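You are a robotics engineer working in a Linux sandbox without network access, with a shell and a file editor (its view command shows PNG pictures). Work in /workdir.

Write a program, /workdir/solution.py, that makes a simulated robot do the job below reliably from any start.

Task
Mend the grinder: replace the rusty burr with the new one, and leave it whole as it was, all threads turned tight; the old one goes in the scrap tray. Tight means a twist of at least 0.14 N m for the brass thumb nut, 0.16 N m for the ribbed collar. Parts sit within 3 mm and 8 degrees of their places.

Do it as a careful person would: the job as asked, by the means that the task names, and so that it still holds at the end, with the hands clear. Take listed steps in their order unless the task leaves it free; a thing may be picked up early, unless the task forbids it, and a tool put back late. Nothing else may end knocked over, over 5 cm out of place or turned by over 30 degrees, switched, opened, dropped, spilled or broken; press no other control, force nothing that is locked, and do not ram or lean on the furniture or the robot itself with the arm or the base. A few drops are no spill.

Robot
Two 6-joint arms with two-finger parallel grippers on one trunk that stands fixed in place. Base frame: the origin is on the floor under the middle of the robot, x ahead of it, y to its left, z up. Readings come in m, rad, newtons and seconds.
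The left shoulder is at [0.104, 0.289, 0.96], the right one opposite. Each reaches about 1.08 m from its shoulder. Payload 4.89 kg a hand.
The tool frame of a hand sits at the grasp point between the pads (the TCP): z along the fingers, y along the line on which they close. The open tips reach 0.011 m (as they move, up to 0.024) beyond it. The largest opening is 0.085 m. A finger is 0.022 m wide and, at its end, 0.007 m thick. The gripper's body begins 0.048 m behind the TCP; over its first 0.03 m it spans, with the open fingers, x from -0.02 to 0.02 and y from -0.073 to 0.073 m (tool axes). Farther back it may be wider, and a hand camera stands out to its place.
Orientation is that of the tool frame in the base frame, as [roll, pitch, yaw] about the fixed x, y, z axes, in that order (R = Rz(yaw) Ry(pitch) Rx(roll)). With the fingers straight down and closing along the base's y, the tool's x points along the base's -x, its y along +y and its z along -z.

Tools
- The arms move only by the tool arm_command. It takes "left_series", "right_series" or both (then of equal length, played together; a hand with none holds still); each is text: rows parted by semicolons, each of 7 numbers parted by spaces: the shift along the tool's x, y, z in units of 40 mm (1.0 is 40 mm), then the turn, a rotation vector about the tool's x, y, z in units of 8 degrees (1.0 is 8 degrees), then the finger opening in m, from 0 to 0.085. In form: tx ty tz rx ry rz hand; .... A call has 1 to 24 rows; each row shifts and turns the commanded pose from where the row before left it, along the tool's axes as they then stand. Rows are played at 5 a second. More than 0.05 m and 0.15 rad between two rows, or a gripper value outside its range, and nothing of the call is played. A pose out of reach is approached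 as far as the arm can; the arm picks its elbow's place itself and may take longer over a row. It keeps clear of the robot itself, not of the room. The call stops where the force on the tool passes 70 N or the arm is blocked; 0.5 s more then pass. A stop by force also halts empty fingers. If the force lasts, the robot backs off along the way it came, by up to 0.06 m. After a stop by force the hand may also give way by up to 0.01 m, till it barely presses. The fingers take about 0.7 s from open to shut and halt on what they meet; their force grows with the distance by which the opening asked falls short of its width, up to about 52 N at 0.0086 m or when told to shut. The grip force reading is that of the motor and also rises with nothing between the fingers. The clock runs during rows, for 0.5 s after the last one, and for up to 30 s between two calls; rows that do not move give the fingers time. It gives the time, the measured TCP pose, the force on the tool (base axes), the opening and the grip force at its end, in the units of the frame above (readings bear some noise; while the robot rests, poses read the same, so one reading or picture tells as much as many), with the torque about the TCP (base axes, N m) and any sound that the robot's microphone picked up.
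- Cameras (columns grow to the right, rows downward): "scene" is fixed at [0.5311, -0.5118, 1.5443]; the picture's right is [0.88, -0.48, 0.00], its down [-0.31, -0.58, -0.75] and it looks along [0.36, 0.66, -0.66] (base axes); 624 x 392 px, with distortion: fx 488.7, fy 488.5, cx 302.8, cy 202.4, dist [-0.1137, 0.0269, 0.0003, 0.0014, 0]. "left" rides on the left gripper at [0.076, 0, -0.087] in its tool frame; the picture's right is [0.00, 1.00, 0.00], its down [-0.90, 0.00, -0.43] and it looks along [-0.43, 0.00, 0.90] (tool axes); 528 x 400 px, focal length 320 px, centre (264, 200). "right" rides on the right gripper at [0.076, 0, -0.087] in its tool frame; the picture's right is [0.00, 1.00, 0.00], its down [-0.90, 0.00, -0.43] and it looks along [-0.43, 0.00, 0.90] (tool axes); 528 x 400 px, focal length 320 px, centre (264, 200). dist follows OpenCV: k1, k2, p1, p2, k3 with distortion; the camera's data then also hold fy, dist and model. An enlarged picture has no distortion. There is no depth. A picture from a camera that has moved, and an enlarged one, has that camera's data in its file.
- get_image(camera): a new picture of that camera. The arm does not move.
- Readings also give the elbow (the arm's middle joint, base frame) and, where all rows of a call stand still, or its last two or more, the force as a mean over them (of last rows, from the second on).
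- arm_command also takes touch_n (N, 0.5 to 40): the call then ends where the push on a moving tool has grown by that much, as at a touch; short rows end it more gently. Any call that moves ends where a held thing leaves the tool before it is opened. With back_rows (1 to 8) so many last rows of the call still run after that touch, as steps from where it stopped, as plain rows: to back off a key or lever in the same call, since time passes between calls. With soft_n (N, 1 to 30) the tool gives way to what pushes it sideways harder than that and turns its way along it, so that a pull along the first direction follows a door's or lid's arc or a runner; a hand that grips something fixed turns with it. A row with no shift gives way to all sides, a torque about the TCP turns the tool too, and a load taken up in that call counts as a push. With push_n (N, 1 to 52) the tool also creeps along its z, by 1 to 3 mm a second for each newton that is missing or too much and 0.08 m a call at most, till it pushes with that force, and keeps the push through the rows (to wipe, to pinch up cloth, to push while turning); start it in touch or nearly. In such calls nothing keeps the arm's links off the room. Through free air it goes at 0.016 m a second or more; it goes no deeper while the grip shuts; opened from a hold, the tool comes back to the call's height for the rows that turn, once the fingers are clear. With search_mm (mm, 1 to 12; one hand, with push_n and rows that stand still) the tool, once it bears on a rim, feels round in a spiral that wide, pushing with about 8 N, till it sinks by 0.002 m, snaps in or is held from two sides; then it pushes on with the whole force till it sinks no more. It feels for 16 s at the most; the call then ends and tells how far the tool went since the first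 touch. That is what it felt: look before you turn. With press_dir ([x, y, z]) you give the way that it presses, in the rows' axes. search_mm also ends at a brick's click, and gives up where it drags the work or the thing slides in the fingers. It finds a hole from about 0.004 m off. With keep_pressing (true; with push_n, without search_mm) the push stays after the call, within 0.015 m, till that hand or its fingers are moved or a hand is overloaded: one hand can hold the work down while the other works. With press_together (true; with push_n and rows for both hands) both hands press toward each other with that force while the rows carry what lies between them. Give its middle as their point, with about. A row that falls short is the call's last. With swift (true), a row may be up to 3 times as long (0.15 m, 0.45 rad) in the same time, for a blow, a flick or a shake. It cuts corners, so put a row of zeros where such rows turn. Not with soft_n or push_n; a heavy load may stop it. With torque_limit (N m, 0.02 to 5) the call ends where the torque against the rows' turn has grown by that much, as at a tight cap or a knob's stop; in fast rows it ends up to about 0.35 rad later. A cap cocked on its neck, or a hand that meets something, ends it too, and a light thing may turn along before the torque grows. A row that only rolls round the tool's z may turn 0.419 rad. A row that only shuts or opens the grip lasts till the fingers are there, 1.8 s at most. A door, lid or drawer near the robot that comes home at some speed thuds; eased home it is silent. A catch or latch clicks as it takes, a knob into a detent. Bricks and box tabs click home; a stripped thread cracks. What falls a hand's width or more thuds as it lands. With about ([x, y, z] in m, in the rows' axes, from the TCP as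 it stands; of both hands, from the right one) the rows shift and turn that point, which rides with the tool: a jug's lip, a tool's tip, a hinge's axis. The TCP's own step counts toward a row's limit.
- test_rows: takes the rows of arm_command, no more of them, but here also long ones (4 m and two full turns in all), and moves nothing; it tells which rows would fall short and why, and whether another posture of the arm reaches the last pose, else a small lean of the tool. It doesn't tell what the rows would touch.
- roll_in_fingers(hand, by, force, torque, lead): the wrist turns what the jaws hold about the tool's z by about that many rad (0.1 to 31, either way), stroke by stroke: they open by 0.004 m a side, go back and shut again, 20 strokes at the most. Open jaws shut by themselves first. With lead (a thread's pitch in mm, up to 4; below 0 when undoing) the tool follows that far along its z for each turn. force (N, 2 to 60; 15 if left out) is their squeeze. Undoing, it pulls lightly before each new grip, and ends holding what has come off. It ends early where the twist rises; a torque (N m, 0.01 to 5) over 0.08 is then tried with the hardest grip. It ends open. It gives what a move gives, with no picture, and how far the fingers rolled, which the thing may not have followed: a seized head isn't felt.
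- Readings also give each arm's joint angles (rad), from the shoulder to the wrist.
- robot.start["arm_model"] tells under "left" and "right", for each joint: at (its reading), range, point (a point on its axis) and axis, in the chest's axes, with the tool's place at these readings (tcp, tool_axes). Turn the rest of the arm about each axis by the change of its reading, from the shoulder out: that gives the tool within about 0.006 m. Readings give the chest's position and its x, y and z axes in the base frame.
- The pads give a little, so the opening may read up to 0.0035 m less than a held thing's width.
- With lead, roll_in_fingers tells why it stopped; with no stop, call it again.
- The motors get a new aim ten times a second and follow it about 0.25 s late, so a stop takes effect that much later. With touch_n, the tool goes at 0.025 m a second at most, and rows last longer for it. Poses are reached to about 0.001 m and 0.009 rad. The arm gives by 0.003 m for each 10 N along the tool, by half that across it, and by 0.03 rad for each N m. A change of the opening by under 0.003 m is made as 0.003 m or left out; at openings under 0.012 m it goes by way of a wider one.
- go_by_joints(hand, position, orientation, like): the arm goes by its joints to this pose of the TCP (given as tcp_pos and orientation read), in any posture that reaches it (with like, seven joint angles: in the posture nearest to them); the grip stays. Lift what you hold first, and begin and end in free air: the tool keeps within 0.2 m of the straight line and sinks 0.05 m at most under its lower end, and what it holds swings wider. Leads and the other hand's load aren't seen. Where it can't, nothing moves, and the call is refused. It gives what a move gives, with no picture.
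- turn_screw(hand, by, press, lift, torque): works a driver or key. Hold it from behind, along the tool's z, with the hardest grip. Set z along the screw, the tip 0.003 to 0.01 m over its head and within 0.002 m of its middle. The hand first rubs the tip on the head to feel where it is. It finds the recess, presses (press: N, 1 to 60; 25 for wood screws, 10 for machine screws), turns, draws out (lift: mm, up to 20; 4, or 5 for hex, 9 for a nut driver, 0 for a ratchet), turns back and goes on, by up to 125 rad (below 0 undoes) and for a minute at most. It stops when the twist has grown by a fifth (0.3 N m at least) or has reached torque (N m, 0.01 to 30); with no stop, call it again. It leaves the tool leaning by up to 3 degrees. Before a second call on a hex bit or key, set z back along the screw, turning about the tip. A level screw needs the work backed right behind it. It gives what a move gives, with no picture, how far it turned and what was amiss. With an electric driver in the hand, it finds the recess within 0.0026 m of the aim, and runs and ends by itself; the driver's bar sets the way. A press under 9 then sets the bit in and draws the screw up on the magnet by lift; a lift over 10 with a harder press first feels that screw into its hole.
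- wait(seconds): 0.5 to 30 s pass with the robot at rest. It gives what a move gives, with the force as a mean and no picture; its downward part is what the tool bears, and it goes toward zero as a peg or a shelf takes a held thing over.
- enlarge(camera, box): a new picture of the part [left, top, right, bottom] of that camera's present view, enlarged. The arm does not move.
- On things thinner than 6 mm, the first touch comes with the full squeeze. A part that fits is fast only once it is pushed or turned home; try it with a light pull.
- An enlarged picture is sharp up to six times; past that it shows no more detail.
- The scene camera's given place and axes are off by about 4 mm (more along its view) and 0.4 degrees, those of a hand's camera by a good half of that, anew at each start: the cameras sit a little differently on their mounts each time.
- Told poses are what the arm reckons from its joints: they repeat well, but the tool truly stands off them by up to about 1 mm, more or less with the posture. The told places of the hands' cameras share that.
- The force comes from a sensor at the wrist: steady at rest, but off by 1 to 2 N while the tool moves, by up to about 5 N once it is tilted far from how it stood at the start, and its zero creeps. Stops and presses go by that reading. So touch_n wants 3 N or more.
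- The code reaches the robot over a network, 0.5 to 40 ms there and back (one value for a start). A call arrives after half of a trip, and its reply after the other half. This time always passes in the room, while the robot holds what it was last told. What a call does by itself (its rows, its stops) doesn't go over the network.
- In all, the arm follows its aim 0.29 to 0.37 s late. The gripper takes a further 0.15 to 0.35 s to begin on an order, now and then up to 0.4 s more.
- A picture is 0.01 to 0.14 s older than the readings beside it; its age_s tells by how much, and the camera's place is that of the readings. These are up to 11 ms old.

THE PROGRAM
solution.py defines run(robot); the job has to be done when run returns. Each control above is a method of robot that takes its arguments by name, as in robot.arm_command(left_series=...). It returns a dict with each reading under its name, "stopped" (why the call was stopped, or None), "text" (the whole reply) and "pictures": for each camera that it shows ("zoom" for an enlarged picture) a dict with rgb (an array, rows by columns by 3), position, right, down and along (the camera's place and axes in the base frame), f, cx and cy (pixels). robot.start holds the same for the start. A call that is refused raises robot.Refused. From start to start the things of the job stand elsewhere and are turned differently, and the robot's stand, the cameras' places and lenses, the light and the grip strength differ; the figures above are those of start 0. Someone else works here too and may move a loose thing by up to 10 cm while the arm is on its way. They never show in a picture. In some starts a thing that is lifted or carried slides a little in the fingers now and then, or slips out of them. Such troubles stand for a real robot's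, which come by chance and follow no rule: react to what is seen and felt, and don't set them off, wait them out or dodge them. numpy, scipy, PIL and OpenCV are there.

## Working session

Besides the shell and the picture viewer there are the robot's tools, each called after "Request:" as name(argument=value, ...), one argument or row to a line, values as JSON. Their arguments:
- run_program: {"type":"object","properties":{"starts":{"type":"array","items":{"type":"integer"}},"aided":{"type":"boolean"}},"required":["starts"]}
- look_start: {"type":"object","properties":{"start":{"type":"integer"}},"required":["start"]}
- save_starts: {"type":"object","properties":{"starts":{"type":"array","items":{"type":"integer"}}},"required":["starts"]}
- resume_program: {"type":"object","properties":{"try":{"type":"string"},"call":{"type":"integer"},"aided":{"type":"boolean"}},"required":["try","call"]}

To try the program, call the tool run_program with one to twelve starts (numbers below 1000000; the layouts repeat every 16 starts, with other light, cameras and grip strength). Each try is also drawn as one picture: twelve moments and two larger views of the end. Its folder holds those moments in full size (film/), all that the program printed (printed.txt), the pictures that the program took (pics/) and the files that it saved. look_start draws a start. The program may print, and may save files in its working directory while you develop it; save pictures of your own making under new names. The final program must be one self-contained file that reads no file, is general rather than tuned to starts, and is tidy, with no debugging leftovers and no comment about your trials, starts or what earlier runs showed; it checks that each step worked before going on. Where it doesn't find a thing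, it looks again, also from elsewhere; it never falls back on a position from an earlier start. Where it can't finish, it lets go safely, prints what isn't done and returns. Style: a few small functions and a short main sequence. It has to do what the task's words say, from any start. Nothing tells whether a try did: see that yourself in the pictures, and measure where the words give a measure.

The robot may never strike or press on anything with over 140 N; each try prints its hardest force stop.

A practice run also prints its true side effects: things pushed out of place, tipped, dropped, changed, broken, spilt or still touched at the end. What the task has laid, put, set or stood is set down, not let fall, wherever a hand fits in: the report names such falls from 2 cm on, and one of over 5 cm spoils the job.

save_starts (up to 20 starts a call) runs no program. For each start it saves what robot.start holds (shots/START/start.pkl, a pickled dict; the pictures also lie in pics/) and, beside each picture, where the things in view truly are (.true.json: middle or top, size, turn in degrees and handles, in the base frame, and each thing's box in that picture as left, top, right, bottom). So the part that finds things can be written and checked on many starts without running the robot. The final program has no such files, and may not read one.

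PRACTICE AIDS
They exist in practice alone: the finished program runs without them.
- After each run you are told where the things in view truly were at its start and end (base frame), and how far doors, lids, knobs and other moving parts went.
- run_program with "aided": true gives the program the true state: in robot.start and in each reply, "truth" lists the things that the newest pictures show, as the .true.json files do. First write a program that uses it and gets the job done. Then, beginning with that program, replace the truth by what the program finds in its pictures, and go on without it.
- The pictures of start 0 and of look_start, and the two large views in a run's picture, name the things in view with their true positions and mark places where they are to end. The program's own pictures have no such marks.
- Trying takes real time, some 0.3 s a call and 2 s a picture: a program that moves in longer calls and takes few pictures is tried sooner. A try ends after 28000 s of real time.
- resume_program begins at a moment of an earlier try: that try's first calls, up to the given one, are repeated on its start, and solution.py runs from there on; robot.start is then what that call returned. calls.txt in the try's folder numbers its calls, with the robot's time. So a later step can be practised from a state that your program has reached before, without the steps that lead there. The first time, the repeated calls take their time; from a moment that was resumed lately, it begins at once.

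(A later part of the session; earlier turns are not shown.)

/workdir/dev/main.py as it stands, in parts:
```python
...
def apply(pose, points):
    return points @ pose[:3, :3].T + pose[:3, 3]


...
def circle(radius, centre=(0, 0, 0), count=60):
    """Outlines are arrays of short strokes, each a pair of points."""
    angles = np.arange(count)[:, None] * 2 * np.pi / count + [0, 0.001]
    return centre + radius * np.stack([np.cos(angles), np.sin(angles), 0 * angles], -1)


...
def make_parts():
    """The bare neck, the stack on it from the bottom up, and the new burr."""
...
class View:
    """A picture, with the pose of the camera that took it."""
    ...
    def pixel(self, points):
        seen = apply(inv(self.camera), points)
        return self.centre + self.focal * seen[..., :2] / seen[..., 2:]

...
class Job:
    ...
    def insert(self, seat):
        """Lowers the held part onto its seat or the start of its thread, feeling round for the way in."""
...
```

Request:
run_program(
  starts=[1,2,3,5,7,8,9,10,11,13,14,15],
  aided=true,
)

```text
start 1: the program ran to its end; ended at 21 s after 20 calls; force stops 0; side effects: none; picture: runs/018_start1/film.png
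truly, at the start (base frame, m): coffee grinder middle [0.848, 0.271, 0.808], turned -83.0 degrees; new burr middle [0.803, 0.032, 0.755], turned 155.0 degrees; bean hopper middle [0.853, 0.271, 0.899], turned -83.0 degrees; hopper lid middle [0.853, 0.271, 0.941], turned -83.0 degrees; ribbed collar middle [0.853, 0.271, 0.857], turned -83.0 degrees; scrap top [0.913, 0.081, 0.744], turned -109.0 degrees; yellow plug middle [0.836, 0.565, 0.746], turned -90.0 degrees; yellow plug middle [0.836, 0.605, 0.746], turned -90.0 degrees
truly, at the end (base frame, m): coffee grinder middle [0.848, 0.271, 0.808], turned -83.0 degrees; new burr middle [0.803, 0.032, 0.755], turned 155.0 degrees; bean hopper middle [0.853, 0.271, 0.899], turned -83.0 degrees; hopper lid middle [0.853, 0.271, 0.941], turned -83.0 degrees; ribbed collar middle [0.853, 0.271, 0.857], turned -83.0 degrees; scrap top [0.913, 0.081, 0.744], turned -109.0 degrees; scrap tray middle [0.913, 0.081, 0.751], turned -109.0 degrees; green tape roll middle [0.797, -0.145, 0.749], turned -90.0 degrees; orange carton middle [0.875, -0.145, 0.749], turned -96.0 degrees; yellow carton middle [0.715, -0.145, 0.749], turned -86.0 degrees; white connector strip middle [0.945, -0.145, 0.748], turned -82.0 degrees; spares box lid flap middle [0.83, -0.265, 0.741], turned to 0.0 degrees (shut 90.0, open 0.0); grinder leaflet middle [1.165, 0.08, 0.873], turned -91.0 degrees; spares box lid middle [0.83, -0.361, 0.741], turned to 0.0 degrees (shut 90.0, open 0.0); spares box left lid wing middle [0.729, -0.357, 0.741], turned to 0.0 degrees (shut 90.0, open 0.0); spares box right lid wing middle [0.93, -0.358, 0.741], turned to 0.0 degrees (shut 90.0, open 0.0)
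truly, parts that move: spares box lid flap turns from 90 (shut) to 0 (open) degrees: 0 at the start, 0 to 0 on the way, 0 at the end; spares box lid turns from 90 (shut) to 0 (open) degrees: 0 at the start, 0 to 0 on the way, 0 at the end; spares box left lid wing turns from 90 (shut) to 0 (open) degrees: 0 at the start, 0 to 0 on the way, 0 at the end; spares box right lid wing turns from 90 (shut) to 0 (open) degrees: 0 at the start, 0 to 0 on the way, 0 at the end
[3 6s] calibrate left True [-3.   0.3  1.2]
[6 8s]     sighted lid [856.85 274.73 935.31] share 0.91
[8 8s]     no lid [691.9  362.49 935.5 ] share 0.41
[10 11s]     no lid [856.85 274.73 935.31] share 0.19
[10 11s] located lid [853.28 271.01 936.61] sl 1.0 share 1.00 vs expected  err [  0.28   0.01 -18.39] yaw -90.0 true -83.0 tilt 0 SEATED G -90.0
[15 15s]     sighted new burr [803.87  33.43 769.27] share 1.00
[20 21s]     no new burr [803.87  33.43 769.27] share 0.33
[20 21s] located new burr [802.8   31.85 771.43] sl 0.4 share 1.00 vs expected  err [-0.2  -0.15  1.43] yaw -115.0 true 155.0 tilt 0  G -82.6
[20 21s] tray [0.91 0.09 0.74] 70.70995330810547 left
[20 21s] end; cpu 2

start 2: the program ran to its end; ended at 19 s after 20 calls; force stops 0; side effects: none; picture: runs/018_start2/film.png
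truly, at the start (base frame, m): coffee grinder middle [0.798, 0.004, 0.808], turned -94.0 degrees; new burr middle [0.957, -0.079, 0.755], turned 21.0 degrees; bean hopper middle [0.803, 0.004, 0.899], turned -94.0 degrees; hopper lid middle [0.803, 0.004, 0.941], turned -94.0 degrees; ribbed collar middle [0.803, 0.004, 0.857], turned -94.0 degrees; scrap top [0.94, -0.2, 0.744], turned -90.0 degrees; yellow carton middle [0.765, -0.345, 0.749], turned -86.0 degrees; green tape roll middle [0.847, -0.345, 0.749], turned -90.0 degrees; spares box left lid wing middle [0.78, -0.557, 0.741], turned to 0.0 degrees (shut 90.0, open 0.0)
truly, at the end (base frame, m): coffee grinder middle [0.798, 0.004, 0.808], turned -94.0 degrees; new burr middle [0.957, -0.079, 0.755], turned 21.0 degrees; bean hopper middle [0.803, 0.004, 0.899], turned -94.0 degrees; hopper lid middle [0.803, 0.004, 0.941], turned -94.0 degrees; ribbed collar middle [0.803, 0.004, 0.857], turned -94.0 degrees; scrap top [0.94, -0.2, 0.744], turned -90.0 degrees; scrap tray middle [0.94, -0.2, 0.751], turned -90.0 degrees; grinder leaflet middle [1.16, -0.164, 0.873], turned -85.0 degrees; white connector strip middle [0.995, -0.345, 0.748], turned -82.0 degrees; orange carton middle [0.925, -0.345, 0.749], turned -96.0 degrees; green tape roll middle [0.847, -0.345, 0.749], turned -90.0 degrees; yellow carton middle [0.765, -0.345, 0.749], turned -86.0 degrees
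truly, parts that move: spares box left lid wing turns from 90 (shut) to 0 (open) degrees: 0 at the start, 0 to 0 on the way, 0 at the end; spares box lid flap turns from 90 (shut) to 0 (open) degrees: 0 at the start, 0 to 0 on the way, 0 at the end
[3 5s] calibrate right True [0.74 1.06 0.75]
[6 7s]     sighted lid [807.09   3.87 934.39] share 0.91
[10 10s]     no lid [807.09   3.87 934.39] share 0.43
[10 10s] located lid [804.15   4.83 936.08] sl 1.1 share 0.97 vs expected  err [  1.15   0.83 -18.92] yaw -90.0 true -94.0 tilt 0 SEATED G -90.0
[15 14s]     sighted new burr [959.57 -81.34 768.68] share 1.00
[20 20s]     no new burr [959.57 -81.34 768.68] share 0.30
[20 20s] located new burr [956.74 -78.77 770.65] sl 0.2 share 1.00 vs expected  err [-0.26  0.23  0.65] yaw -68.9 true 21.0 tilt 0  G -94.0
[20 20s] tray [ 0.93 -0.2   0.74] 89.99999999999999 right
[20 20s] end; cpu 2

start 3: the program ran to its end; ended at 21 s after 25 calls; force stops 0; side effects: none; picture: runs/018_start3/film.png
truly, at the start (base frame, m): coffee grinder middle [0.646, 0.035, 0.808], turned -115.0 degrees; new burr middle [0.785, 0.119, 0.755], turned 25.0 degrees; bean hopper middle [0.651, 0.032, 0.899], turned -115.0 degrees; hopper lid middle [0.651, 0.032, 0.941], turned -115.0 degrees; ribbed collar middle [0.651, 0.032, 0.857], turned -115.0 degrees; scrap top [0.79, -0.15, 0.744], turned -90.0 degrees
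truly, at the end (base frame, m): coffee grinder middle [0.646, 0.035, 0.808], turned -115.0 degrees; new burr middle [0.785, 0.119, 0.755], turned 25.0 degrees; bean hopper middle [0.651, 0.032, 0.899], turned -115.0 degrees; hopper lid middle [0.651, 0.032, 0.941], turned -115.0 degrees; scrap top [0.79, -0.15, 0.744], turned -90.0 degrees; scrap tray middle [0.79, -0.15, 0.751], turned -90.0 degrees; grinder leaflet middle [1.061, -0.082, 0.873], turned -106.0 degrees; yellow plug middle [0.736, 0.415, 0.746], turned -90.0 degrees; yellow lead middle [0.869, 0.435, 0.742]; purple lead middle [0.869, 0.51, 0.742]; orange carton middle [0.775, -0.295, 0.749], turned -96.0 degrees; white connector strip middle [0.845, -0.295, 0.748], turned -82.0 degrees; green tape roll middle [0.697, -0.295, 0.749], turned -90.0 degrees
[3 5s] calibrate left True [-0.96  1.24 -0.86]
[6 7s]     sighted lid [654.47  33.83 934.36] share 0.87
[10 9s]     no lid [654.47  33.83 934.36] share 0.36
[10 9s] located lid [652.06  32.44 934.95] sl 1.6 share 0.86 vs expected  err [  1.06   0.44 -20.05] yaw -90.0 true -115.0 tilt 0 SEATED G -90.0
[20 17s]     sighted new burr [785.38 119.63 769.88] share 1.00
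[25 21s] located new burr [784.87 118.76 770.34] sl 0.0 share 1.00 vs expected  err [-0.13 -0.24  0.34] yaw -155.3 true 25.0 tilt 0  G -115.2
[25 21s] tray [ 0.78 -0.15  0.74] 89.99999999999999 left
[25 21s] end; cpu 3

start 5: the program ran to its end; ended at 22 s after 25 calls; force stops 0; side effects: none; picture: runs/018_start5/film.png
truly, at the start (base frame, m): coffee grinder middle [0.813, 0.127, 0.808], turned -120.0 degrees; new burr middle [0.894, -0.015, 0.755], turned 9.0 degrees; bean hopper middle [0.817, 0.124, 0.899], turned -120.0 degrees; hopper lid middle [0.817, 0.124, 0.941], turned -120.0 degrees; ribbed collar middle [0.817, 0.124, 0.857], turned -120.0 degrees; scrap top [0.808, -0.121, 0.744], turned 104.0 degrees
truly, at the end (base frame, m): coffee grinder middle [0.813, 0.127, 0.808], turned -120.0 degrees; new burr middle [0.894, -0.015, 0.755], turned 9.0 degrees; hopper lid middle [0.817, 0.124, 0.941], turned -120.0 degrees; scrap tray middle [0.808, -0.121, 0.751], turned 104.0 degrees; grinder leaflet middle [1.135, -0.013, 0.873], turned -95.0 degrees; orange carton middle [0.875, -0.245, 0.749], turned -96.0 degrees; white connector strip middle [0.945, -0.245, 0.748], turned -82.0 degrees; spares box lid flap middle [0.83, -0.364, 0.741], turned to 0.0 degrees (shut 90.0, open 0.0)
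truly, parts that move: spares box lid flap turns from 90 (shut) to 0 (open) degrees: 0 at the start, 0 to 0 on the way, 0 at the end
[3 5s] calibrate left True [-1.39  1.43  0.38]
[6 7s]     sighted lid [819.45 124.71 933.37] share 0.88
[10 10s] located lid [818.95 125.17 933.75] sl 1.5 share 0.88 vs expected  err [  1.95   1.17 -21.25] yaw -90.0 true -120.0 tilt 0 SEATED G -90.0
[20 18s]     sighted new burr [891.54 -13.37 773.41] share 0.80
[25 22s] located new burr [893.78 -14.59 769.57] sl 0.2 share 1.00 vs expected  err [-0.22  0.41 -0.43] yaw -81.2 true 9.0 tilt 0  G -120.4
[25 22s] tray [ 0.8  -0.12  0.74] 104.03624439239502 left
[25 22s] end; cpu 3

start 7: the program ran to its end; ended at 30 s after 31 calls; force stops 0; side effects: none; picture: runs/018_start7/film.png
truly, at the start (base frame, m): coffee grinder middle [0.823, 0.256, 0.808], turned -112.0 degrees; new burr middle [0.63, -0.073, 0.755], turned 139.0 degrees; bean hopper middle [0.828, 0.254, 0.899], turned -112.0 degrees; hopper lid middle [0.828, 0.254, 0.941], turned -112.0 degrees; ribbed collar middle [0.828, 0.254, 0.857], turned -112.0 degrees; scrap top [0.722, -0.004, 0.744], turned -92.0 degrees; yellow carton middle [0.665, -0.145, 0.749], turned -86.0 degrees; scrap tray middle [0.722, -0.004, 0.751], turned -92.0 degrees
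truly, at the end (base frame, m): coffee grinder middle [0.823, 0.256, 0.808], turned -112.0 degrees; new burr middle [0.63, -0.073, 0.755], turned 139.0 degrees; bean hopper middle [0.828, 0.254, 0.899], turned -112.0 degrees; hopper lid middle [0.828, 0.254, 0.941], turned -112.0 degrees; ribbed collar middle [0.828, 0.254, 0.857], turned -112.0 degrees; scrap top [0.722, -0.004, 0.744], turned -92.0 degrees; yellow carton middle [0.665, -0.145, 0.749], turned -86.0 degrees; scrap tray middle [0.722, -0.004, 0.751], turned -92.0 degrees; green tape roll middle [0.747, -0.145, 0.749], turned -90.0 degrees; orange carton middle [0.825, -0.145, 0.749], turned -96.0 degrees; spares box lid flap middle [0.78, -0.265, 0.741], turned to 0.0 degrees (shut 90.0, open 0.0); white connector strip middle [0.895, -0.145, 0.748], turned -82.0 degrees; spares box left lid wing middle [0.679, -0.357, 0.741], turned to 0.0 degrees (shut 90.0, open 0.0); spares box lid middle [0.78, -0.361, 0.741], turned to 0.0 degrees (shut 90.0, open 0.0); spares box right lid wing middle [0.88, -0.358, 0.741], turned to 0.0 degrees (shut 90.0, open 0.0); spares box left back ear middle [0.669, -0.462, 0.741], turned to 0.0 degrees (shut 90.0, open 0.0)
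truly, parts that move: spares box lid flap turns from 90 (shut) to 0 (open) degrees: 0 at the start, 0 to 0 on the way, 0 at the end; spares box left lid wing turns from 90 (shut) to 0 (open) degrees: 0 at the start, 0 to 0 on the way, 0 at the end; spares box lid turns from 90 (shut) to 0 (open) degrees: 0 at the start, 0 to 0 on the way, 0 at the end; spares box right lid wing turns from 90 (shut) to 0 (open) degrees: 0 at the start, 0 to 0 on the way, 0 at the end; spares box left back ear turns from 90 (shut) to 0 (open) degrees: 0 at the start, 0 to 0 on the way, 0 at the end
[3 6s] calibrate left True [-4.02 -1.03  1.72]
[6 8s]     no lid [824.37 251.19 935.5 ] share 0.55
[11 10s]     sighted lid [829.01 253.55 934.5 ] share 0.86
[15 12s] located lid [828.95 253.71 935.11] sl 1.6 share 0.93 vs expected  err [  0.95  -0.29 -19.89] yaw -90.0 true -112.0 tilt 0 SEATED G -90.0
[20 17s]     sighted new burr [1106.46  203.57  768.88] share 0.65
[21 17s]     sighted new burr [629.02 -74.18 769.82] share 0.99
[25 22s]     no new burr [1106.46  203.57  768.88] share 0.11
[27 24s]     no new burr [1106.46  203.57  768.88] share 0.22
[31 30s] located new burr [629.95 -72.85 770.69] sl 0.1 share 1.00 vs expected  err [-0.05  0.15  0.69] yaw -131.4 true 139.0 tilt 0  G -112.8
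[31 30s] tray [ 0.72 -0.    0.74] 88.31531524658203 left
[31 30s] end; cpu 2

start 8: the program ran to its end; ended at 19 s after 20 calls; force stops 0; side effects: none; picture: runs/018_start8/film.png
truly, at the start (base frame, m): coffee grinder middle [0.909, 0.181, 0.808], turned -139.0 degrees; new burr middle [0.765, 0.08, 0.755], turned 9.0 degrees; bean hopper middle [0.912, 0.177, 0.899], turned -139.0 degrees; hopper lid middle [0.912, 0.177, 0.941], turned -139.0 degrees; ribbed collar middle [0.912, 0.177, 0.857], turned -139.0 degrees; scrap top [0.864, -0.084, 0.744], turned -152.0 degrees; yellow plug middle [0.836, 0.465, 0.746], turned -90.0 degrees; yellow plug middle [0.836, 0.505, 0.746], turned -90.0 degrees; purple plug middle [0.836, 0.54, 0.746], turned -90.0 degrees
truly, at the end (base frame, m): coffee grinder middle [0.909, 0.181, 0.808], turned -139.0 degrees; new burr middle [0.765, 0.08, 0.755], turned 9.0 degrees; bean hopper middle [0.912, 0.177, 0.899], turned -139.0 degrees; hopper lid middle [0.912, 0.177, 0.941], turned -139.0 degrees; ribbed collar middle [0.912, 0.177, 0.857], turned -139.0 degrees; scrap top [0.864, -0.084, 0.744], turned -152.0 degrees; scrap tray middle [0.864, -0.084, 0.751], turned -152.0 degrees; green tape roll middle [0.797, -0.245, 0.749], turned -90.0 degrees; yellow carton middle [0.715, -0.245, 0.749], turned -86.0 degrees; orange carton middle [0.875, -0.245, 0.749], turned -96.0 degrees; white connector strip middle [0.945, -0.245, 0.748], turned -82.0 degrees; grinder leaflet middle [1.162, -0.035, 0.873], turned -93.0 degrees; yellow plug middle [0.836, 0.465, 0.746], turned -90.0 degrees
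[3 6s] calibrate left True [-0.35 -1.03 -2.24]
[6 7s]     sighted lid [916.04 180.1  934.81] share 0.87
[10 10s]     no lid [916.04 180.1  934.81] share 0.18
[10 10s] located lid [912.3  176.69 935.15] sl 1.1 share 0.99 vs expected  err [  0.3   -0.31 -19.85] yaw -90.0 true -139.0 tilt 0 SEATED G -90.0
[15 14s]     sighted new burr [764.88  82.09 772.36] share 0.82
[20 19s] located new burr [764.65  79.9  771.32] sl 0.3 share 0.93 vs expected  err [-0.35 -0.1   1.32] yaw -173.6 true 9.0 tilt 0  G -139.0
[20 19s] tray [ 0.86 -0.08  0.74] 27.89727020263672 left
[20 19s] end; cpu 2

start 9: the program ran to its end; ended at 30 s after 35 calls; force stops 0; side effects: none; picture: runs/018_start9/film.png
truly, at the start (base frame, m): coffee grinder middle [0.845, 0.178, 0.808], turned -63.0 degrees; new burr middle [0.821, -0.022, 0.755], turned -157.0 degrees; bean hopper middle [0.85, 0.18, 0.899], turned -63.0 degrees; hopper lid middle [0.85, 0.18, 0.941], turned -63.0 degrees; ribbed collar middle [0.85, 0.18, 0.857], turned -63.0 degrees; scrap top [0.969, -0.035, 0.744], turned 28.0 degrees
truly, at the end (base frame, m): coffee grinder middle [0.845, 0.178, 0.808], turned -63.0 degrees; new burr middle [0.821, -0.022, 0.755], turned -157.0 degrees; bean hopper middle [0.85, 0.18, 0.899], turned -63.0 degrees; hopper lid middle [0.85, 0.18, 0.941], turned -63.0 degrees; ribbed collar middle [0.85, 0.18, 0.857], turned -63.0 degrees; scrap top [0.969, -0.035, 0.744], turned 28.0 degrees; scrap tray middle [0.969, -0.035, 0.751], turned 28.0 degrees; yellow carton middle [0.815, -0.195, 0.749], turned -86.0 degrees; green tape roll middle [0.897, -0.195, 0.749], turned -90.0 degrees; orange carton middle [0.975, -0.195, 0.749], turned -96.0 degrees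; white connector strip middle [1.045, -0.195, 0.748], turned -82.0 degrees; spares box lid flap middle [0.93, -0.315, 0.741], turned to 0.0 degrees (shut 90.0, open 0.0); spares box left lid wing middle [0.829, -0.408, 0.741], turned to 0.0 degrees (shut 90.0, open 0.0); spares box lid middle [0.93, -0.411, 0.741], turned to 0.0 degrees (shut 90.0, open 0.0); grinder leaflet middle [1.229, 0.113, 0.873], turned -80.0 degrees; spares box right lid wing middle [1.03, -0.408, 0.741], turned to 0.0 degrees (shut 90.0, open 0.0)
truly, parts that move: spares box lid flap turns from 90 (shut) to 0 (open) degrees: 0 at the start, 0 to 0 on the way, 0 at the end; spares box left lid wing turns from 90 (shut) to 0 (open) degrees: 0 at the start, 0 to 0 on the way, 0 at the end; spares box lid turns from 90 (shut) to 0 (open) degrees: 0 at the start, 0 to 0 on the way, 0 at the end; spares box right lid wing turns from 90 (shut) to 0 (open) degrees: 0 at the start, 0 to 0 on the way, 0 at the end
[3 6s] calibrate left True [1.   2.06 0.17]
[6 8s]     no lid [847.57 177.95 935.5 ] share 0.58
[11 11s]     no lid [958.77 328.35 935.5 ] share 0.42
[21 18s]     sighted lid [850.3  177.71 935.58] share 0.85
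[25 21s] located lid [850.41 178.95 936.33] sl 0.9 share 0.83 vs expected  err [  0.41  -1.05 -18.67] yaw -90.0 true -63.0 tilt 0 SEATED G -90.0
[30 25s]     sighted new burr [820.32 -25.06 769.8 ] share 1.00
[35 30s]     no new burr [820.32 -25.06 769.8 ] share 0.25
[35 30s] located new burr [820.73 -22.71 771.55] sl 0.2 share 1.00 vs expected  err [-0.27 -0.71  1.55] yaw -67.5 true -157.0 tilt 0  G -63.0
[35 30s] tray [ 0.96 -0.04  0.74] 27.89727020263672 left
[35 30s] end; cpu 3

start 10: the program ran to its end; ended at 28 s after 29 calls; force stops 0; side effects: none; picture: runs/018_start10/film.png
truly, at the start (base frame, m): coffee grinder middle [0.707, 0.072, 0.808], turned -38.0 degrees; new burr middle [0.887, -0.046, 0.755], turned -64.0 degrees; bean hopper middle [0.71, 0.076, 0.899], turned -38.0 degrees; hopper lid middle [0.71, 0.076, 0.941], turned -38.0 degrees; ribbed collar middle [0.71, 0.076, 0.857], turned -38.0 degrees; scrap top [0.84, -0.15, 0.744], turned -90.0 degrees; yellow carton middle [0.665, -0.295, 0.749], turned -86.0 degrees; green tape roll middle [0.747, -0.295, 0.749], turned -90.0 degrees; yellow plug middle [0.786, 0.415, 0.746], turned -90.0 degrees; yellow plug middle [0.786, 0.455, 0.746], turned -90.0 degrees; purple plug middle [0.786, 0.49, 0.746], turned -90.0 degrees; orange carton middle [0.825, -0.295, 0.749], turned -96.0 degrees; scrap tray middle [0.84, -0.15, 0.751], turned -90.0 degrees; purple plug middle [0.786, 0.53, 0.746], turned -90.0 degrees; black plug middle [0.786, 0.564, 0.746], turned -90.0 degrees; spares box lid flap middle [0.78, -0.415, 0.741], turned to 0.0 degrees (shut 90.0, open 0.0)
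truly, at the end (base frame, m): coffee grinder middle [0.707, 0.072, 0.808], turned -38.0 degrees; new burr middle [0.887, -0.046, 0.755], turned -64.0 degrees; bean hopper middle [0.71, 0.076, 0.899], turned -38.0 degrees; hopper lid middle [0.71, 0.076, 0.941], turned -38.0 degrees; ribbed collar middle [0.71, 0.076, 0.857], turned -38.0 degrees; scrap top [0.84, -0.15, 0.744], turned -90.0 degrees; scrap tray middle [0.84, -0.15, 0.751], turned -90.0 degrees; grinder leaflet middle [1.076, -0.046, 0.873], turned -97.0 degrees; white connector strip middle [0.895, -0.295, 0.748], turned -82.0 degrees; orange carton middle [0.825, -0.295, 0.749], turned -96.0 degrees; green tape roll middle [0.747, -0.295, 0.749], turned -90.0 degrees; yellow carton middle [0.665, -0.295, 0.749], turned -86.0 degrees; spares box lid flap middle [0.78, -0.415, 0.741], turned to 0.0 degrees (shut 90.0, open 0.0)
truly, parts that move: spares box lid flap turns from 90 (shut) to 0 (open) degrees: 0 at the start, 0 to 0 on the way, 0 at the end
[3 6s] calibrate left True [-2.2   0.71 -4.05]
[6 8s]     no lid [704.99  74.94 935.5 ] share 0.55
[11 11s]     sighted lid [709.95  75.66 935.15] share 0.84
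[15 13s] located lid [710.17  75.85 935.99] sl 1.3 share 0.88 vs expected  err [  0.17  -0.15 -19.01] yaw -90.0 true -38.0 tilt 0 SEATED G -90.0
[20 18s]     sighted new burr [1109.05   38.15  770.99] share 0.68
[21 18s]     sighted new burr [885.89 -46.78 766.86] share 1.00
[24 22s]     no new burr [1109.05   38.15  770.99] share 0.00
[26 24s]     no new burr [1109.05   38.15  770.99] share 0.00
[29 28s] located new burr [886.53 -45.18 770.17] sl 0.1 share 1.00 vs expected  err [-0.47  0.82  0.17] yaw -63.9 true -64.0 tilt 0  G -37.8
[29 28s] tray [ 0.83 -0.14  0.74] 89.99999999999999 left
[29 28s] end; cpu 2

start 11: the program ran to its end; ended at 20 s after 20 calls; force stops 0; side effects: none; picture: runs/018_start11/film.png
truly, at the start (base frame, m): coffee grinder middle [0.754, 0.138, 0.808], turned -70.0 degrees; new burr middle [0.702, 0.014, 0.755], turned 65.0 degrees; bean hopper middle [0.759, 0.139, 0.899], turned -70.0 degrees; hopper lid middle [0.759, 0.139, 0.941], turned -70.0 degrees; ribbed collar middle [0.759, 0.139, 0.857], turned -70.0 degrees; scrap top [0.79, -0.05, 0.744], turned -90.0 degrees; yellow plug middle [0.736, 0.515, 0.746], turned -90.0 degrees
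truly, at the end (base frame, m): coffee grinder middle [0.754, 0.138, 0.808], turned -70.0 degrees; new burr middle [0.702, 0.014, 0.755], turned 65.0 degrees; bean hopper middle [0.759, 0.139, 0.899], turned -70.0 degrees; hopper lid middle [0.759, 0.139, 0.941], turned -70.0 degrees; ribbed collar middle [0.759, 0.139, 0.857], turned -70.0 degrees; scrap top [0.79, -0.05, 0.744], turned -90.0 degrees; scrap tray middle [0.79, -0.05, 0.751], turned -90.0 degrees; green tape roll middle [0.697, -0.195, 0.749], turned -90.0 degrees; orange carton middle [0.775, -0.195, 0.749], turned -96.0 degrees; yellow carton middle [0.615, -0.195, 0.749], turned -86.0 degrees; white connector strip middle [0.845, -0.195, 0.748], turned -82.0 degrees; grinder leaflet middle [1.026, 0.054, 0.873], turned -83.0 degrees; spares box lid flap middle [0.73, -0.315, 0.741], turned to 0.0 degrees (shut 90.0, open 0.0); spares box lid middle [0.73, -0.411, 0.741], turned to 0.0 degrees (shut 90.0, open 0.0); spares box left lid wing middle [0.629, -0.407, 0.741], turned to 0.0 degrees (shut 90.0, open 0.0); spares box right lid wing middle [0.83, -0.408, 0.741], turned to 0.0 degrees (shut 90.0, open 0.0)
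truly, parts that move: spares box lid flap turns from 90 (shut) to 0 (open) degrees: 0 at the start, 0 to 0 on the way, 0 at the end; spares box lid turns from 90 (shut) to 0 (open) degrees: 0 at the start, 0 to 0 on the way, 0 at the end; spares box left lid wing turns from 90 (shut) to 0 (open) degrees: 0 at the start, 0 to 0 on the way, 0 at the end; spares box right lid wing turns from 90 (shut) to 0 (open) degrees: 0 at the start, 0 to 0 on the way, 0 at the end
[3 6s] calibrate left True [-0.08  0.53 -3.42]
[6 8s]     sighted lid [757.31 138.45 934.37] share 0.61
[10 11s] located lid [757.87 139.08 937.05] sl 1.0 share 0.74 vs expected  err [ -1.13   0.08 -17.95] yaw -90.0 true -70.0 tilt 0 SEATED G -90.0
[15 15s]     sighted new burr [701.09  14.11 768.75] share 1.00
[20 20s] located new burr [701.45  14.22 770.34] sl 0.1 share 1.00 vs expected  err [-0.55  0.22  0.34] yaw -24.8 true 65.0 tilt 0  G -70.6
[20 20s] tray [ 0.78 -0.05  0.74] 89.99999999999999 left
[20 20s] end; cpu 2

start 13: the program ran to its end; ended at 18 s after 20 calls; force stops 0; side effects: none; picture: runs/018_start13/film.png
truly, at the start (base frame, m): coffee grinder middle [0.851, 0.075, 0.808], turned -87.0 degrees; new burr middle [0.686, -0.175, 0.755], turned 118.0 degrees; bean hopper middle [0.856, 0.076, 0.899], turned -87.0 degrees; hopper lid middle [0.856, 0.076, 0.941], turned -87.0 degrees; ribbed collar middle [0.856, 0.076, 0.857], turned -87.0 degrees; scrap top [0.657, 0.075, 0.744], turned 162.0 degrees; yellow carton middle [0.615, -0.245, 0.749], turned -86.0 degrees; green tape roll middle [0.697, -0.245, 0.749], turned -90.0 degrees
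truly, at the end (base frame, m): coffee grinder middle [0.851, 0.075, 0.808], turned -87.0 degrees; new burr middle [0.686, -0.175, 0.755], turned 118.0 degrees; bean hopper middle [0.856, 0.076, 0.899], turned -87.0 degrees; hopper lid middle [0.856, 0.076, 0.941], turned -87.0 degrees; ribbed collar middle [0.856, 0.076, 0.857], turned -87.0 degrees; scrap top [0.657, 0.075, 0.744], turned 162.0 degrees; green tape roll middle [0.697, -0.245, 0.749], turned -90.0 degrees; orange carton middle [0.775, -0.245, 0.749], turned -96.0 degrees; yellow carton middle [0.615, -0.245, 0.749], turned -86.0 degrees; white connector strip middle [0.845, -0.245, 0.748], turned -82.0 degrees; spares box lid flap middle [0.73, -0.364, 0.741], turned to 0.0 degrees (shut 90.0, open 0.0); scrap tray middle [0.657, 0.075, 0.751], turned 162.0 degrees; spares box lid middle [0.73, -0.46, 0.741], turned to 0.0 degrees (shut 90.0, open 0.0); spares box left lid wing middle [0.63, -0.457, 0.741], turned to 0.0 degrees (shut 90.0, open 0.0); spares box right lid wing middle [0.83, -0.457, 0.741], turned to 0.0 degrees (shut 90.0, open 0.0); spares box back wall middle [0.73, -0.561, 0.741], turned to -0.0 degrees (shut 90.0, open 0.0)
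truly, parts that move: spares box lid flap turns from 90 (shut) to 0 (open) degrees: 0 at the start, 0 to 0 on the way, 0 at the end; spares box lid turns from 90 (shut) to 0 (open) degrees: 0 at the start, 0 to 0 on the way, 0 at the end; spares box left lid wing turns from 90 (shut) to 0 (open) degrees: 0 at the start, 0 to 0 on the way, 0 at the end; spares box right lid wing turns from 90 (shut) to 0 (open) degrees: 0 at the start, 0 to 0 on the way, 0 at the end; spares box back wall turns from 90 (shut) to 0 (open) degrees: -0 at the start, -0 to -0 on the way, -0 at the end
[3 5s] calibrate left True [-1.79  0.8  -0.74]
[6 7s]     sighted lid [854.03  77.01 935.82] share 0.69
[10 10s]     no lid [854.03  77.01 935.82] share 0.56
[10 10s] located lid [856.32  75.81 935.98] sl 1.0 share 0.97 vs expected  err [  0.32  -0.19 -19.02] yaw -90.0 true -87.0 tilt 0 SEATED G -90.0
[15 14s]     sighted new burr [ 685.61 -173.36  769.46] share 1.00
[20 18s] located new burr [ 685.63 -174.44  770.62] sl 0.3 share 1.00 vs expected  err [-0.37  0.56  0.62] yaw -62.0 true 118.0 tilt 0  G -86.4
[20 18s] tray [0.65 0.08 0.74] 161.56505584716797 left
[20 18s] end; cpu 2

start 14: the program ran to its end; ended at 19 s after 20 calls; force stops 0; side effects: none; picture: runs/018_start14/film.png
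truly, at the start (base frame, m): coffee grinder middle [0.891, 0.253, 0.808], turned -34.0 degrees; new burr middle [0.769, 0.205, 0.755], turned -162.0 degrees; bean hopper middle [0.893, 0.258, 0.899], turned -34.0 degrees; hopper lid middle [0.893, 0.258, 0.941], turned -34.0 degrees; ribbed collar middle [0.893, 0.258, 0.857], turned -34.0 degrees; scrap top [0.89, 0.0, 0.744], turned -90.0 degrees
truly, at the end (base frame, m): coffee grinder middle [0.891, 0.253, 0.808], turned -34.0 degrees; new burr middle [0.769, 0.205, 0.755], turned -162.0 degrees; bean hopper middle [0.893, 0.258, 0.899], turned -34.0 degrees; hopper lid middle [0.893, 0.258, 0.941], turned -34.0 degrees; ribbed collar middle [0.893, 0.258, 0.857], turned -34.0 degrees; scrap top [0.89, 0.0, 0.744], turned -90.0 degrees; scrap tray middle [0.89, 0.0, 0.751], turned -90.0 degrees; grinder leaflet middle [1.138, 0.134, 0.873], turned -97.0 degrees; green tape roll middle [0.797, -0.145, 0.749], turned -90.0 degrees; yellow carton middle [0.715, -0.145, 0.749], turned -86.0 degrees; orange carton middle [0.875, -0.145, 0.749], turned -96.0 degrees; yellow plug middle [0.836, 0.565, 0.746], turned -90.0 degrees; white connector strip middle [0.945, -0.145, 0.748], turned -82.0 degrees; yellow plug middle [0.836, 0.605, 0.746], turned -90.0 degrees; yellow lead middle [0.969, 0.585, 0.742]
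[3 5s] calibrate left True [-0.29 -0.5   1.59]
[6 7s]     sighted lid [897.98 258.53 935.56] share 0.90
[7 7s]     no lid [893.07 257.75 935.5 ] share 0.56
[10 10s]     no lid [897.98 258.53 935.56] share 0.37
[10 10s] located lid [893.75 257.45 936.43] sl 1.0 share 0.98 vs expected  err [  0.75  -0.55 -18.57] yaw -90.0 true -34.0 tilt 0 SEATED G -90.0
[15 14s]     sighted new burr [771.24 205.07 770.61] share 1.00
[20 19s] located new burr [769.84 204.64 770.64] sl 0.3 share 1.00 vs expected  err [ 0.84 -0.36  0.64] yaw -71.9 true -162.0 tilt 0  G -33.4
[20 19s] tray [0.89 0.   0.74] 89.99999999999999 left
[20 19s] end; cpu 2

start 15: the program ran to its end; ended at 21 s after 25 calls; force stops 0; side effects: none; picture: runs/018_start15/film.png
truly, at the start (base frame, m): coffee grinder middle [0.852, 0.154, 0.808], turned -158.0 degrees; new burr middle [0.736, 0.096, 0.755], turned -40.0 degrees; bean hopper middle [0.854, 0.15, 0.899], turned -158.0 degrees; hopper lid middle [0.854, 0.15, 0.941], turned -158.0 degrees; ribbed collar middle [0.854, 0.15, 0.857], turned -158.0 degrees; scrap top [0.818, -0.05, 0.744], turned 75.0 degrees
truly, at the end (base frame, m): coffee grinder middle [0.852, 0.154, 0.808], turned -158.0 degrees; new burr middle [0.736, 0.096, 0.755], turned -40.0 degrees; bean hopper middle [0.854, 0.15, 0.899], turned -158.0 degrees; hopper lid middle [0.854, 0.15, 0.941], turned -158.0 degrees; ribbed collar middle [0.854, 0.15, 0.857], turned -158.0 degrees; scrap top [0.818, -0.05, 0.744], turned 75.0 degrees; scrap tray middle [0.818, -0.05, 0.751], turned 75.0 degrees; yellow carton middle [0.765, -0.195, 0.749], turned -86.0 degrees; green tape roll middle [0.847, -0.195, 0.749], turned -90.0 degrees; orange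 carton middle [0.925, -0.195, 0.749], turned -96.0 degrees; grinder leaflet middle [1.141, 0.1, 0.873], turned -93.0 degrees; white connector strip middle [0.995, -0.195, 0.748], turned -82.0 degrees
[3 6s] calibrate left True [-0.5   1.43 -1.9 ]
[6 8s]     no lid [851.81 151.38 935.5 ] share 0.59
[11 11s]     sighted lid [853.62 150.05 936.38] share 0.63
[15 13s] located lid [853.89 149.9  936.39] sl 1.0 share 1.00 vs expected  err [ -0.11  -0.1  -18.61] yaw -90.0 true -158.0 tilt 0 SEATED G -90.0
[20 17s]     sighted new burr [736.66  97.08 770.2 ] share 1.00
[25 21s] located new burr [736.66  95.74 770.87] sl 0.2 share 1.00 vs expected  err [ 0.66 -0.26  0.87] yaw -129.7 true -40.0 tilt 0  G -157.8
[25 21s] tray [ 0.81 -0.05  0.74] 74.74488067626953 left
[25 21s] end; cpu 2
```

```bash
cd /workdir; for d in runs/018_*; do echo "== $d"; cut -c1-200 $d/printed.txt; done
```

```text
== runs/018_start1
[3 6s] calibrate left True [-3.   0.3  1.2]
[6 8s]     sighted lid [856.85 274.73 935.31] share 0.91
[8 8s]     no lid [691.9  362.49 935.5 ] share 0.41
[10 11s]     no lid [856.85 274.73 935.31] share 0.19
[10 11s] located lid [853.28 271.01 936.61] sl 1.0 share 1.00 vs expected  err [  0.28   0.01 -18.39] yaw -90.0 true -83.0 tilt 0 SEATED G -90.0
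[15 15s]     sighted new burr [803.87  33.43 769.27] share 1.00
[20 21s]     no new burr [803.87  33.43 769.27] share 0.33
[20 21s] located new burr [802.8   31.85 771.43] sl 0.4 share 1.00 vs expected  err [-0.2  -0.15  1.43] yaw -115.0 true 155.0 tilt 0  G -82.6
[20 21s] tray [0.91 0.09 0.74] 70.70995330810547 left
[20 21s] end; cpu 2
== runs/018_start10
[3 6s] calibrate left True [-2.2   0.71 -4.05]
[6 8s]     no lid [704.99  74.94 935.5 ] share 0.55
[11 11s]     sighted lid [709.95  75.66 935.15] share 0.84
[15 13s] located lid [710.17  75.85 935.99] sl 1.3 share 0.88 vs expected  err [  0.17  -0.15 -19.01] yaw -90.0 true -38.0 tilt 0 SEATED G -90.0
[20 18s]     sighted new burr [1109.05   38.15  770.99] share 0.68
[21 18s]     sighted new burr [885.89 -46.78 766.86] share 1.00
[24 22s]     no new burr [1109.05   38.15  770.99] share 0.00
[26 24s]     no new burr [1109.05   38.15  770.99] share 0.00
[29 28s] located new burr [886.53 -45.18 770.17] sl 0.1 share 1.00 vs expected  err [-0.47  0.82  0.17] yaw -63.9 true -64.0 tilt 0  G -37.8
[29 28s] tray [ 0.83 -0.14  0.74] 89.99999999999999 left
[29 28s] end; cpu 2
== runs/018_start11
[3 6s] calibrate left True [-0.08  0.53 -3.42]
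[6 8s]     sighted lid [757.31 138.45 934.37] share 0.61
[10 11s] located lid [757.87 139.08 937.05] sl 1.0 share 0.74 vs expected  err [ -1.13   0.08 -17.95] yaw -90.0 true -70.0 tilt 0 SEATED G -90.0
[15 15s]     sighted new burr [701.09  14.11 768.75] share 1.00
[20 20s] located new burr [701.45  14.22 770.34] sl 0.1 share 1.00 vs expected  err [-0.55  0.22  0.34] yaw -24.8 true 65.0 tilt 0  G -70.6
[20 20s] tray [ 0.78 -0.05  0.74] 89.99999999999999 left
[20 20s] end; cpu 2
== runs/018_start13
[3 5s] calibrate left True [-1.79  0.8  -0.74]
[6 7s]     sighted lid [854.03  77.01 935.82] share 0.69
[10 10s]     no lid [854.03  77.01 935.82] share 0.56
[10 10s] located lid [856.32  75.81 935.98] sl 1.0 share 0.97 vs expected  err [  0.32  -0.19 -19.02] yaw -90.0 true -87.0 tilt 0 SEATED G -90.0
[15 14s]     sighted new burr [ 685.61 -173.36  769.46] share 1.00
[20 18s] located new burr [ 685.63 -174.44  770.62] sl 0.3 share 1.00 vs expected  err [-0.37  0.56  0.62] yaw -62.0 true 118.0 tilt 0  G -86.4
[20 18s] tray [0.65 0.08 0.74] 161.56505584716797 left
[20 18s] end; cpu 2
== runs/018_start14
[3 5s] calibrate left True [-0.29 -0.5   1.59]
[6 7s]     sighted lid [897.98 258.53 935.56] share 0.90
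[7 7s]     no lid [893.07 257.75 935.5 ] share 0.56
[10 10s]     no lid [897.98 258.53 935.56] share 0.37
[10 10s] located lid [893.75 257.45 936.43] sl 1.0 share 0.98 vs expected  err [  0.75  -0.55 -18.57] yaw -90.0 true -34.0 tilt 0 SEATED G -90.0
[15 14s]     sighted new burr [771.24 205.07 770.61] share 1.00
[20 19s] located new burr [769.84 204.64 770.64] sl 0.3 share 1.00 vs expected  err [ 0.84 -0.36  0.64] yaw -71.9 true -162.0 tilt 0  G -33.4
[20 19s] tray [0.89 0.   0.74] 89.99999999999999 left
[20 19s] end; cpu 2
== runs/018_start15
[3 6s] calibrate left True [-0.5   1.43 -1.9 ]
[6 8s]     no lid [851.81 151.38 935.5 ] share 0.59
[11 11s]     sighted lid [853.62 150.05 936.38] share 0.63
[15 13s] located lid [853.89 149.9  936.39] sl 1.0 share 1.00 vs expected  err [ -0.11  -0.1  -18.61] yaw -90.0 true -158.0 tilt 0 SEATED G -90.0
[20 17s]     sighted new burr [736.66  97.08 770.2 ] share 1.00
[25 21s] located new burr [736.66  95.74 770.87] sl 0.2 share 1.00 vs expected  err [ 0.66 -0.26  0.87] yaw -129.7 true -40.0 tilt 0  G -157.8
[25 21s] tray [ 0.81 -0.05  0.74] 74.74488067626953 left
[25 21s] end; cpu 2
== runs/018_start2
[3 5s] calibrate right True [0.74 1.06 0.75]
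[6 7s]     sighted lid [807.09   3.87 934.39] share 0.91
[10 10s]     no lid [807.09   3.87 934.39] share 0.43
[10 10s] located lid [804.15   4.83 936.08] sl 1.1 share 0.97 vs expected  err [  1.15   0.83 -18.92] yaw -90.0 true -94.0 tilt 0 SEATED G -90.0
[15 14s]     sighted new burr [959.57 -81.34 768.68] share 1.00
[20 20s]     no new burr [959.57 -81.34 768.68] share 0.30
[20 20s] located new burr [956.74 -78.77 770.65] sl 0.2 share 1.00 vs expected  err [-0.26  0.23  0.65] yaw -68.9 true 21.0 tilt 0  G -94.0
[20 20s] tray [ 0.93 -0.2   0.74] 89.99999999999999 right
[20 20s] end; cpu 2
== runs/018_start3
[3 5s] calibrate left True [-0.96  1.24 -0.86]
[6 7s]     sighted lid [654.47  33.83 934.36] share 0.87
[10 9s]     no lid [654.47  33.83 934.36] share 0.36
[10 9s] located lid [652.06  32.44 934.95] sl 1.6 share 0.86 vs expected  err [  1.06   0.44 -20.05] yaw -90.0 true -115.0 tilt 0 SEATED G -90.0
[20 17s]     sighted new burr [785.38 119.63 769.88] share 1.00
[25 21s] located new burr [784.87 118.76 770.34] sl 0.0 share 1.00 vs expected  err [-0.13 -0.24  0.34] yaw -155.3 true 25.0 tilt 0  G -115.2
[25 21s] tray [ 0.78 -0.15  0.74] 89.99999999999999 left
[25 21s] end; cpu 3
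== runs/018_start5
[3 5s] calibrate left True [-1.39  1.43  0.38]
[6 7s]     sighted lid [819.45 124.71 933.37] share 0.88
[10 10s] located lid [818.95 125.17 933.75] sl 1.5 share 0.88 vs expected  err [  1.95   1.17 -21.25] yaw -90.0 true -120.0 tilt 0 SEATED G -90.0
[20 18s]     sighted new burr [891.54 -13.37 773.41] share 0.80
[25 22s] located new burr [893.78 -14.59 769.57] sl 0.2 share 1.00 vs expected  err [-0.22  0.41 -0.43] yaw -81.2 true 9.0 tilt 0  G -120.4
[25 22s] tray [ 0.8  -0.12  0.74] 104.03624439239502 left
[25 22s] end; cpu 3
== runs/018_start7
[3 6s] calibrate left True [-4.02 -1.03  1.72]
[6 8s]     no lid [824.37 251.19 935.5 ] share 0.55
[11 10s]     sighted lid [829.01 253.55 934.5 ] share 0.86
[15 12s] located lid [828.95 253.71 935.11] sl 1.6 share 0.93 vs expected  err [  0.95  -0.29 -19.89] yaw -90.0 true -112.0 tilt 0 SEATED G -90.0
[20 17s]     sighted new burr [1106.46  203.57  768.88] share 0.65
[21 17s]     sighted new burr [629.02 -74.18 769.82] share 0.99
[25 22s]     no new burr [1106.46  203.57  768.88] share 0.11
[27 24s]     no new burr [1106.46  203.57  768.88] share 0.22
[31 30s] located new burr [629.95 -72.85 770.69] sl 0.1 share 1.00 vs expected  err [-0.05  0.15  0.69] yaw -131.4 true 139.0 tilt 0  G -112.8
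[31 30s] tray [ 0.72 -0.    0.74] 88.31531524658203 left
[31 30s] end; cpu 2
== runs/018_start8
[3 6s] calibrate left True [-0.35 -1.03 -2.24]
[6 7s]     sighted lid [916.04 180.1  934.81] share 0.87
[10 10s]     no lid [916.04 180.1  934.81] share 0.18
[10 10s] located lid [912.3  176.69 935.15] sl 1.1 share 0.99 vs expected  err [  0.3   -0.31 -19.85] yaw -90.0 true -139.0 tilt 0 SEATED G -90.0
[15 14s]     sighted new burr [764.88  82.09 772.36] share 0.82
[20 19s] located new burr [764.65  79.9  771.32] sl 0.3 share 0.93 vs expected  err [-0.35 -0.1   1.32] yaw -173.6 true 9.0 tilt 0  G -139.0
[20 19s] tray [ 0.86 -0.08  0.74] 27.89727020263672 left
[20 19s] end; cpu 2
== runs/018_start9
[3 6s] calibrate left True [1.   2.06 0.17]
[6 8s]     no lid [847.57 177.95 935.5 ] share 0.58
[11 11s]     no lid [958.77 328.35 935.5 ] share 0.42
[21 18s]     sighted lid [850.3  177.71 935.58] share 0.85
[25 21s] located lid [850.41 178.95 936.33] sl 0.9 share 0.83 vs expected  err [  0.41  -1.05 -18.67] yaw -90.0 true -63.0 tilt 0 SEATED G -90.0
[30 25s]     sighted new burr [820.32 -25.06 769.8 ] share 1.00
[35 30s]     no new burr [820.32 -25.06 769.8 ] share 0.25
[35 30s] located new burr [820.73 -22.71 771.55] sl 0.2 share 1.00 vs expected  err [-0.27 -0.71  1.55] yaw -67.5 true -157.0 tilt 0  G -63.0
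[35 30s] tray [ 0.96 -0.04  0.74] 27.89727020263672 left
[35 30s] end; cpu 3
```

```bash
cd /workdir; cat > dev/ov.py <<'EOF'
"""overlay fits: python3 dev/ov.py out.png run:call ..."""
import sys, pickle, glob, numpy as np, cv2
sys.path.insert(0, 'dev')
from main import *
from PIL import Image
def load(run, n):
    run = glob.glob(f'runs/{run}')[0]
    v = [v for v in pickle.load(open(run + '/views.pkl', 'rb')) if v['n'] == n][0]
    f = glob.glob(f'{run}/pics/{n:03d}_*.png')
    f = [x for x in f if 'zoom' in x] or [x for x in f if 'scene' not in x]
    rgb = np.array(Image.open(f[0]).convert('RGB'))
    return View(dict(rgb=rgb, f=v['f'], cx=v['c'][0], cy=v['c'][1]), v['camera']), rgb, v
def draw(rgb, view, outline, pose, col=(255, 0, 255)):
    for x, y in view.pixel(apply(pose, outline[:, 0])):
        cv2.circle(rgb, (int((x - .5) * 16), int((y - .5) * 16)), 14, col, -1, cv2.LINE_AA, 4)
if __name__ == '__main__':
    parts = {p.name: p for p in make_parts()}
    ims = []
    for a in sys.argv[2:]:
        run, n = a.split(':'); view, rgb, v = load(run, int(n)); rgb = rgb.copy()
        for name, guess, fit, share, ok in v.get('shows', [])[-1:]:
            draw(rgb, view, parts[name].outline, fit)
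        ims.append(cv2.resize(rgb, (624, 472)))
    while len(ims) % 2: ims.append(0 * ims[0])
    Image.fromarray(np.vstack([np.hstack(ims[k:k + 2]) for k in range(0, len(ims), 2)])).save(sys.argv[1])
EOF
python3 dev/ov.py dev/o.png 018_start5:10 018_start11:10 018_start9:25 018_start9:6
```

```text
Traceback (most recent call last):
  File "/workdir/dev/ov.py", line 20, in <module>
    run, n = a.split(':'); view, rgb, v = load(run, int(n)); rgb = rgb.copy()
                                          ~~~~^^^^^^^^^^^^^
  File "/workdir/dev/ov.py", line 11, in load
    rgb = np.array(Image.open(f[0]).convert('RGB'))
                              ~^^^
IndexError: list index out of range
```

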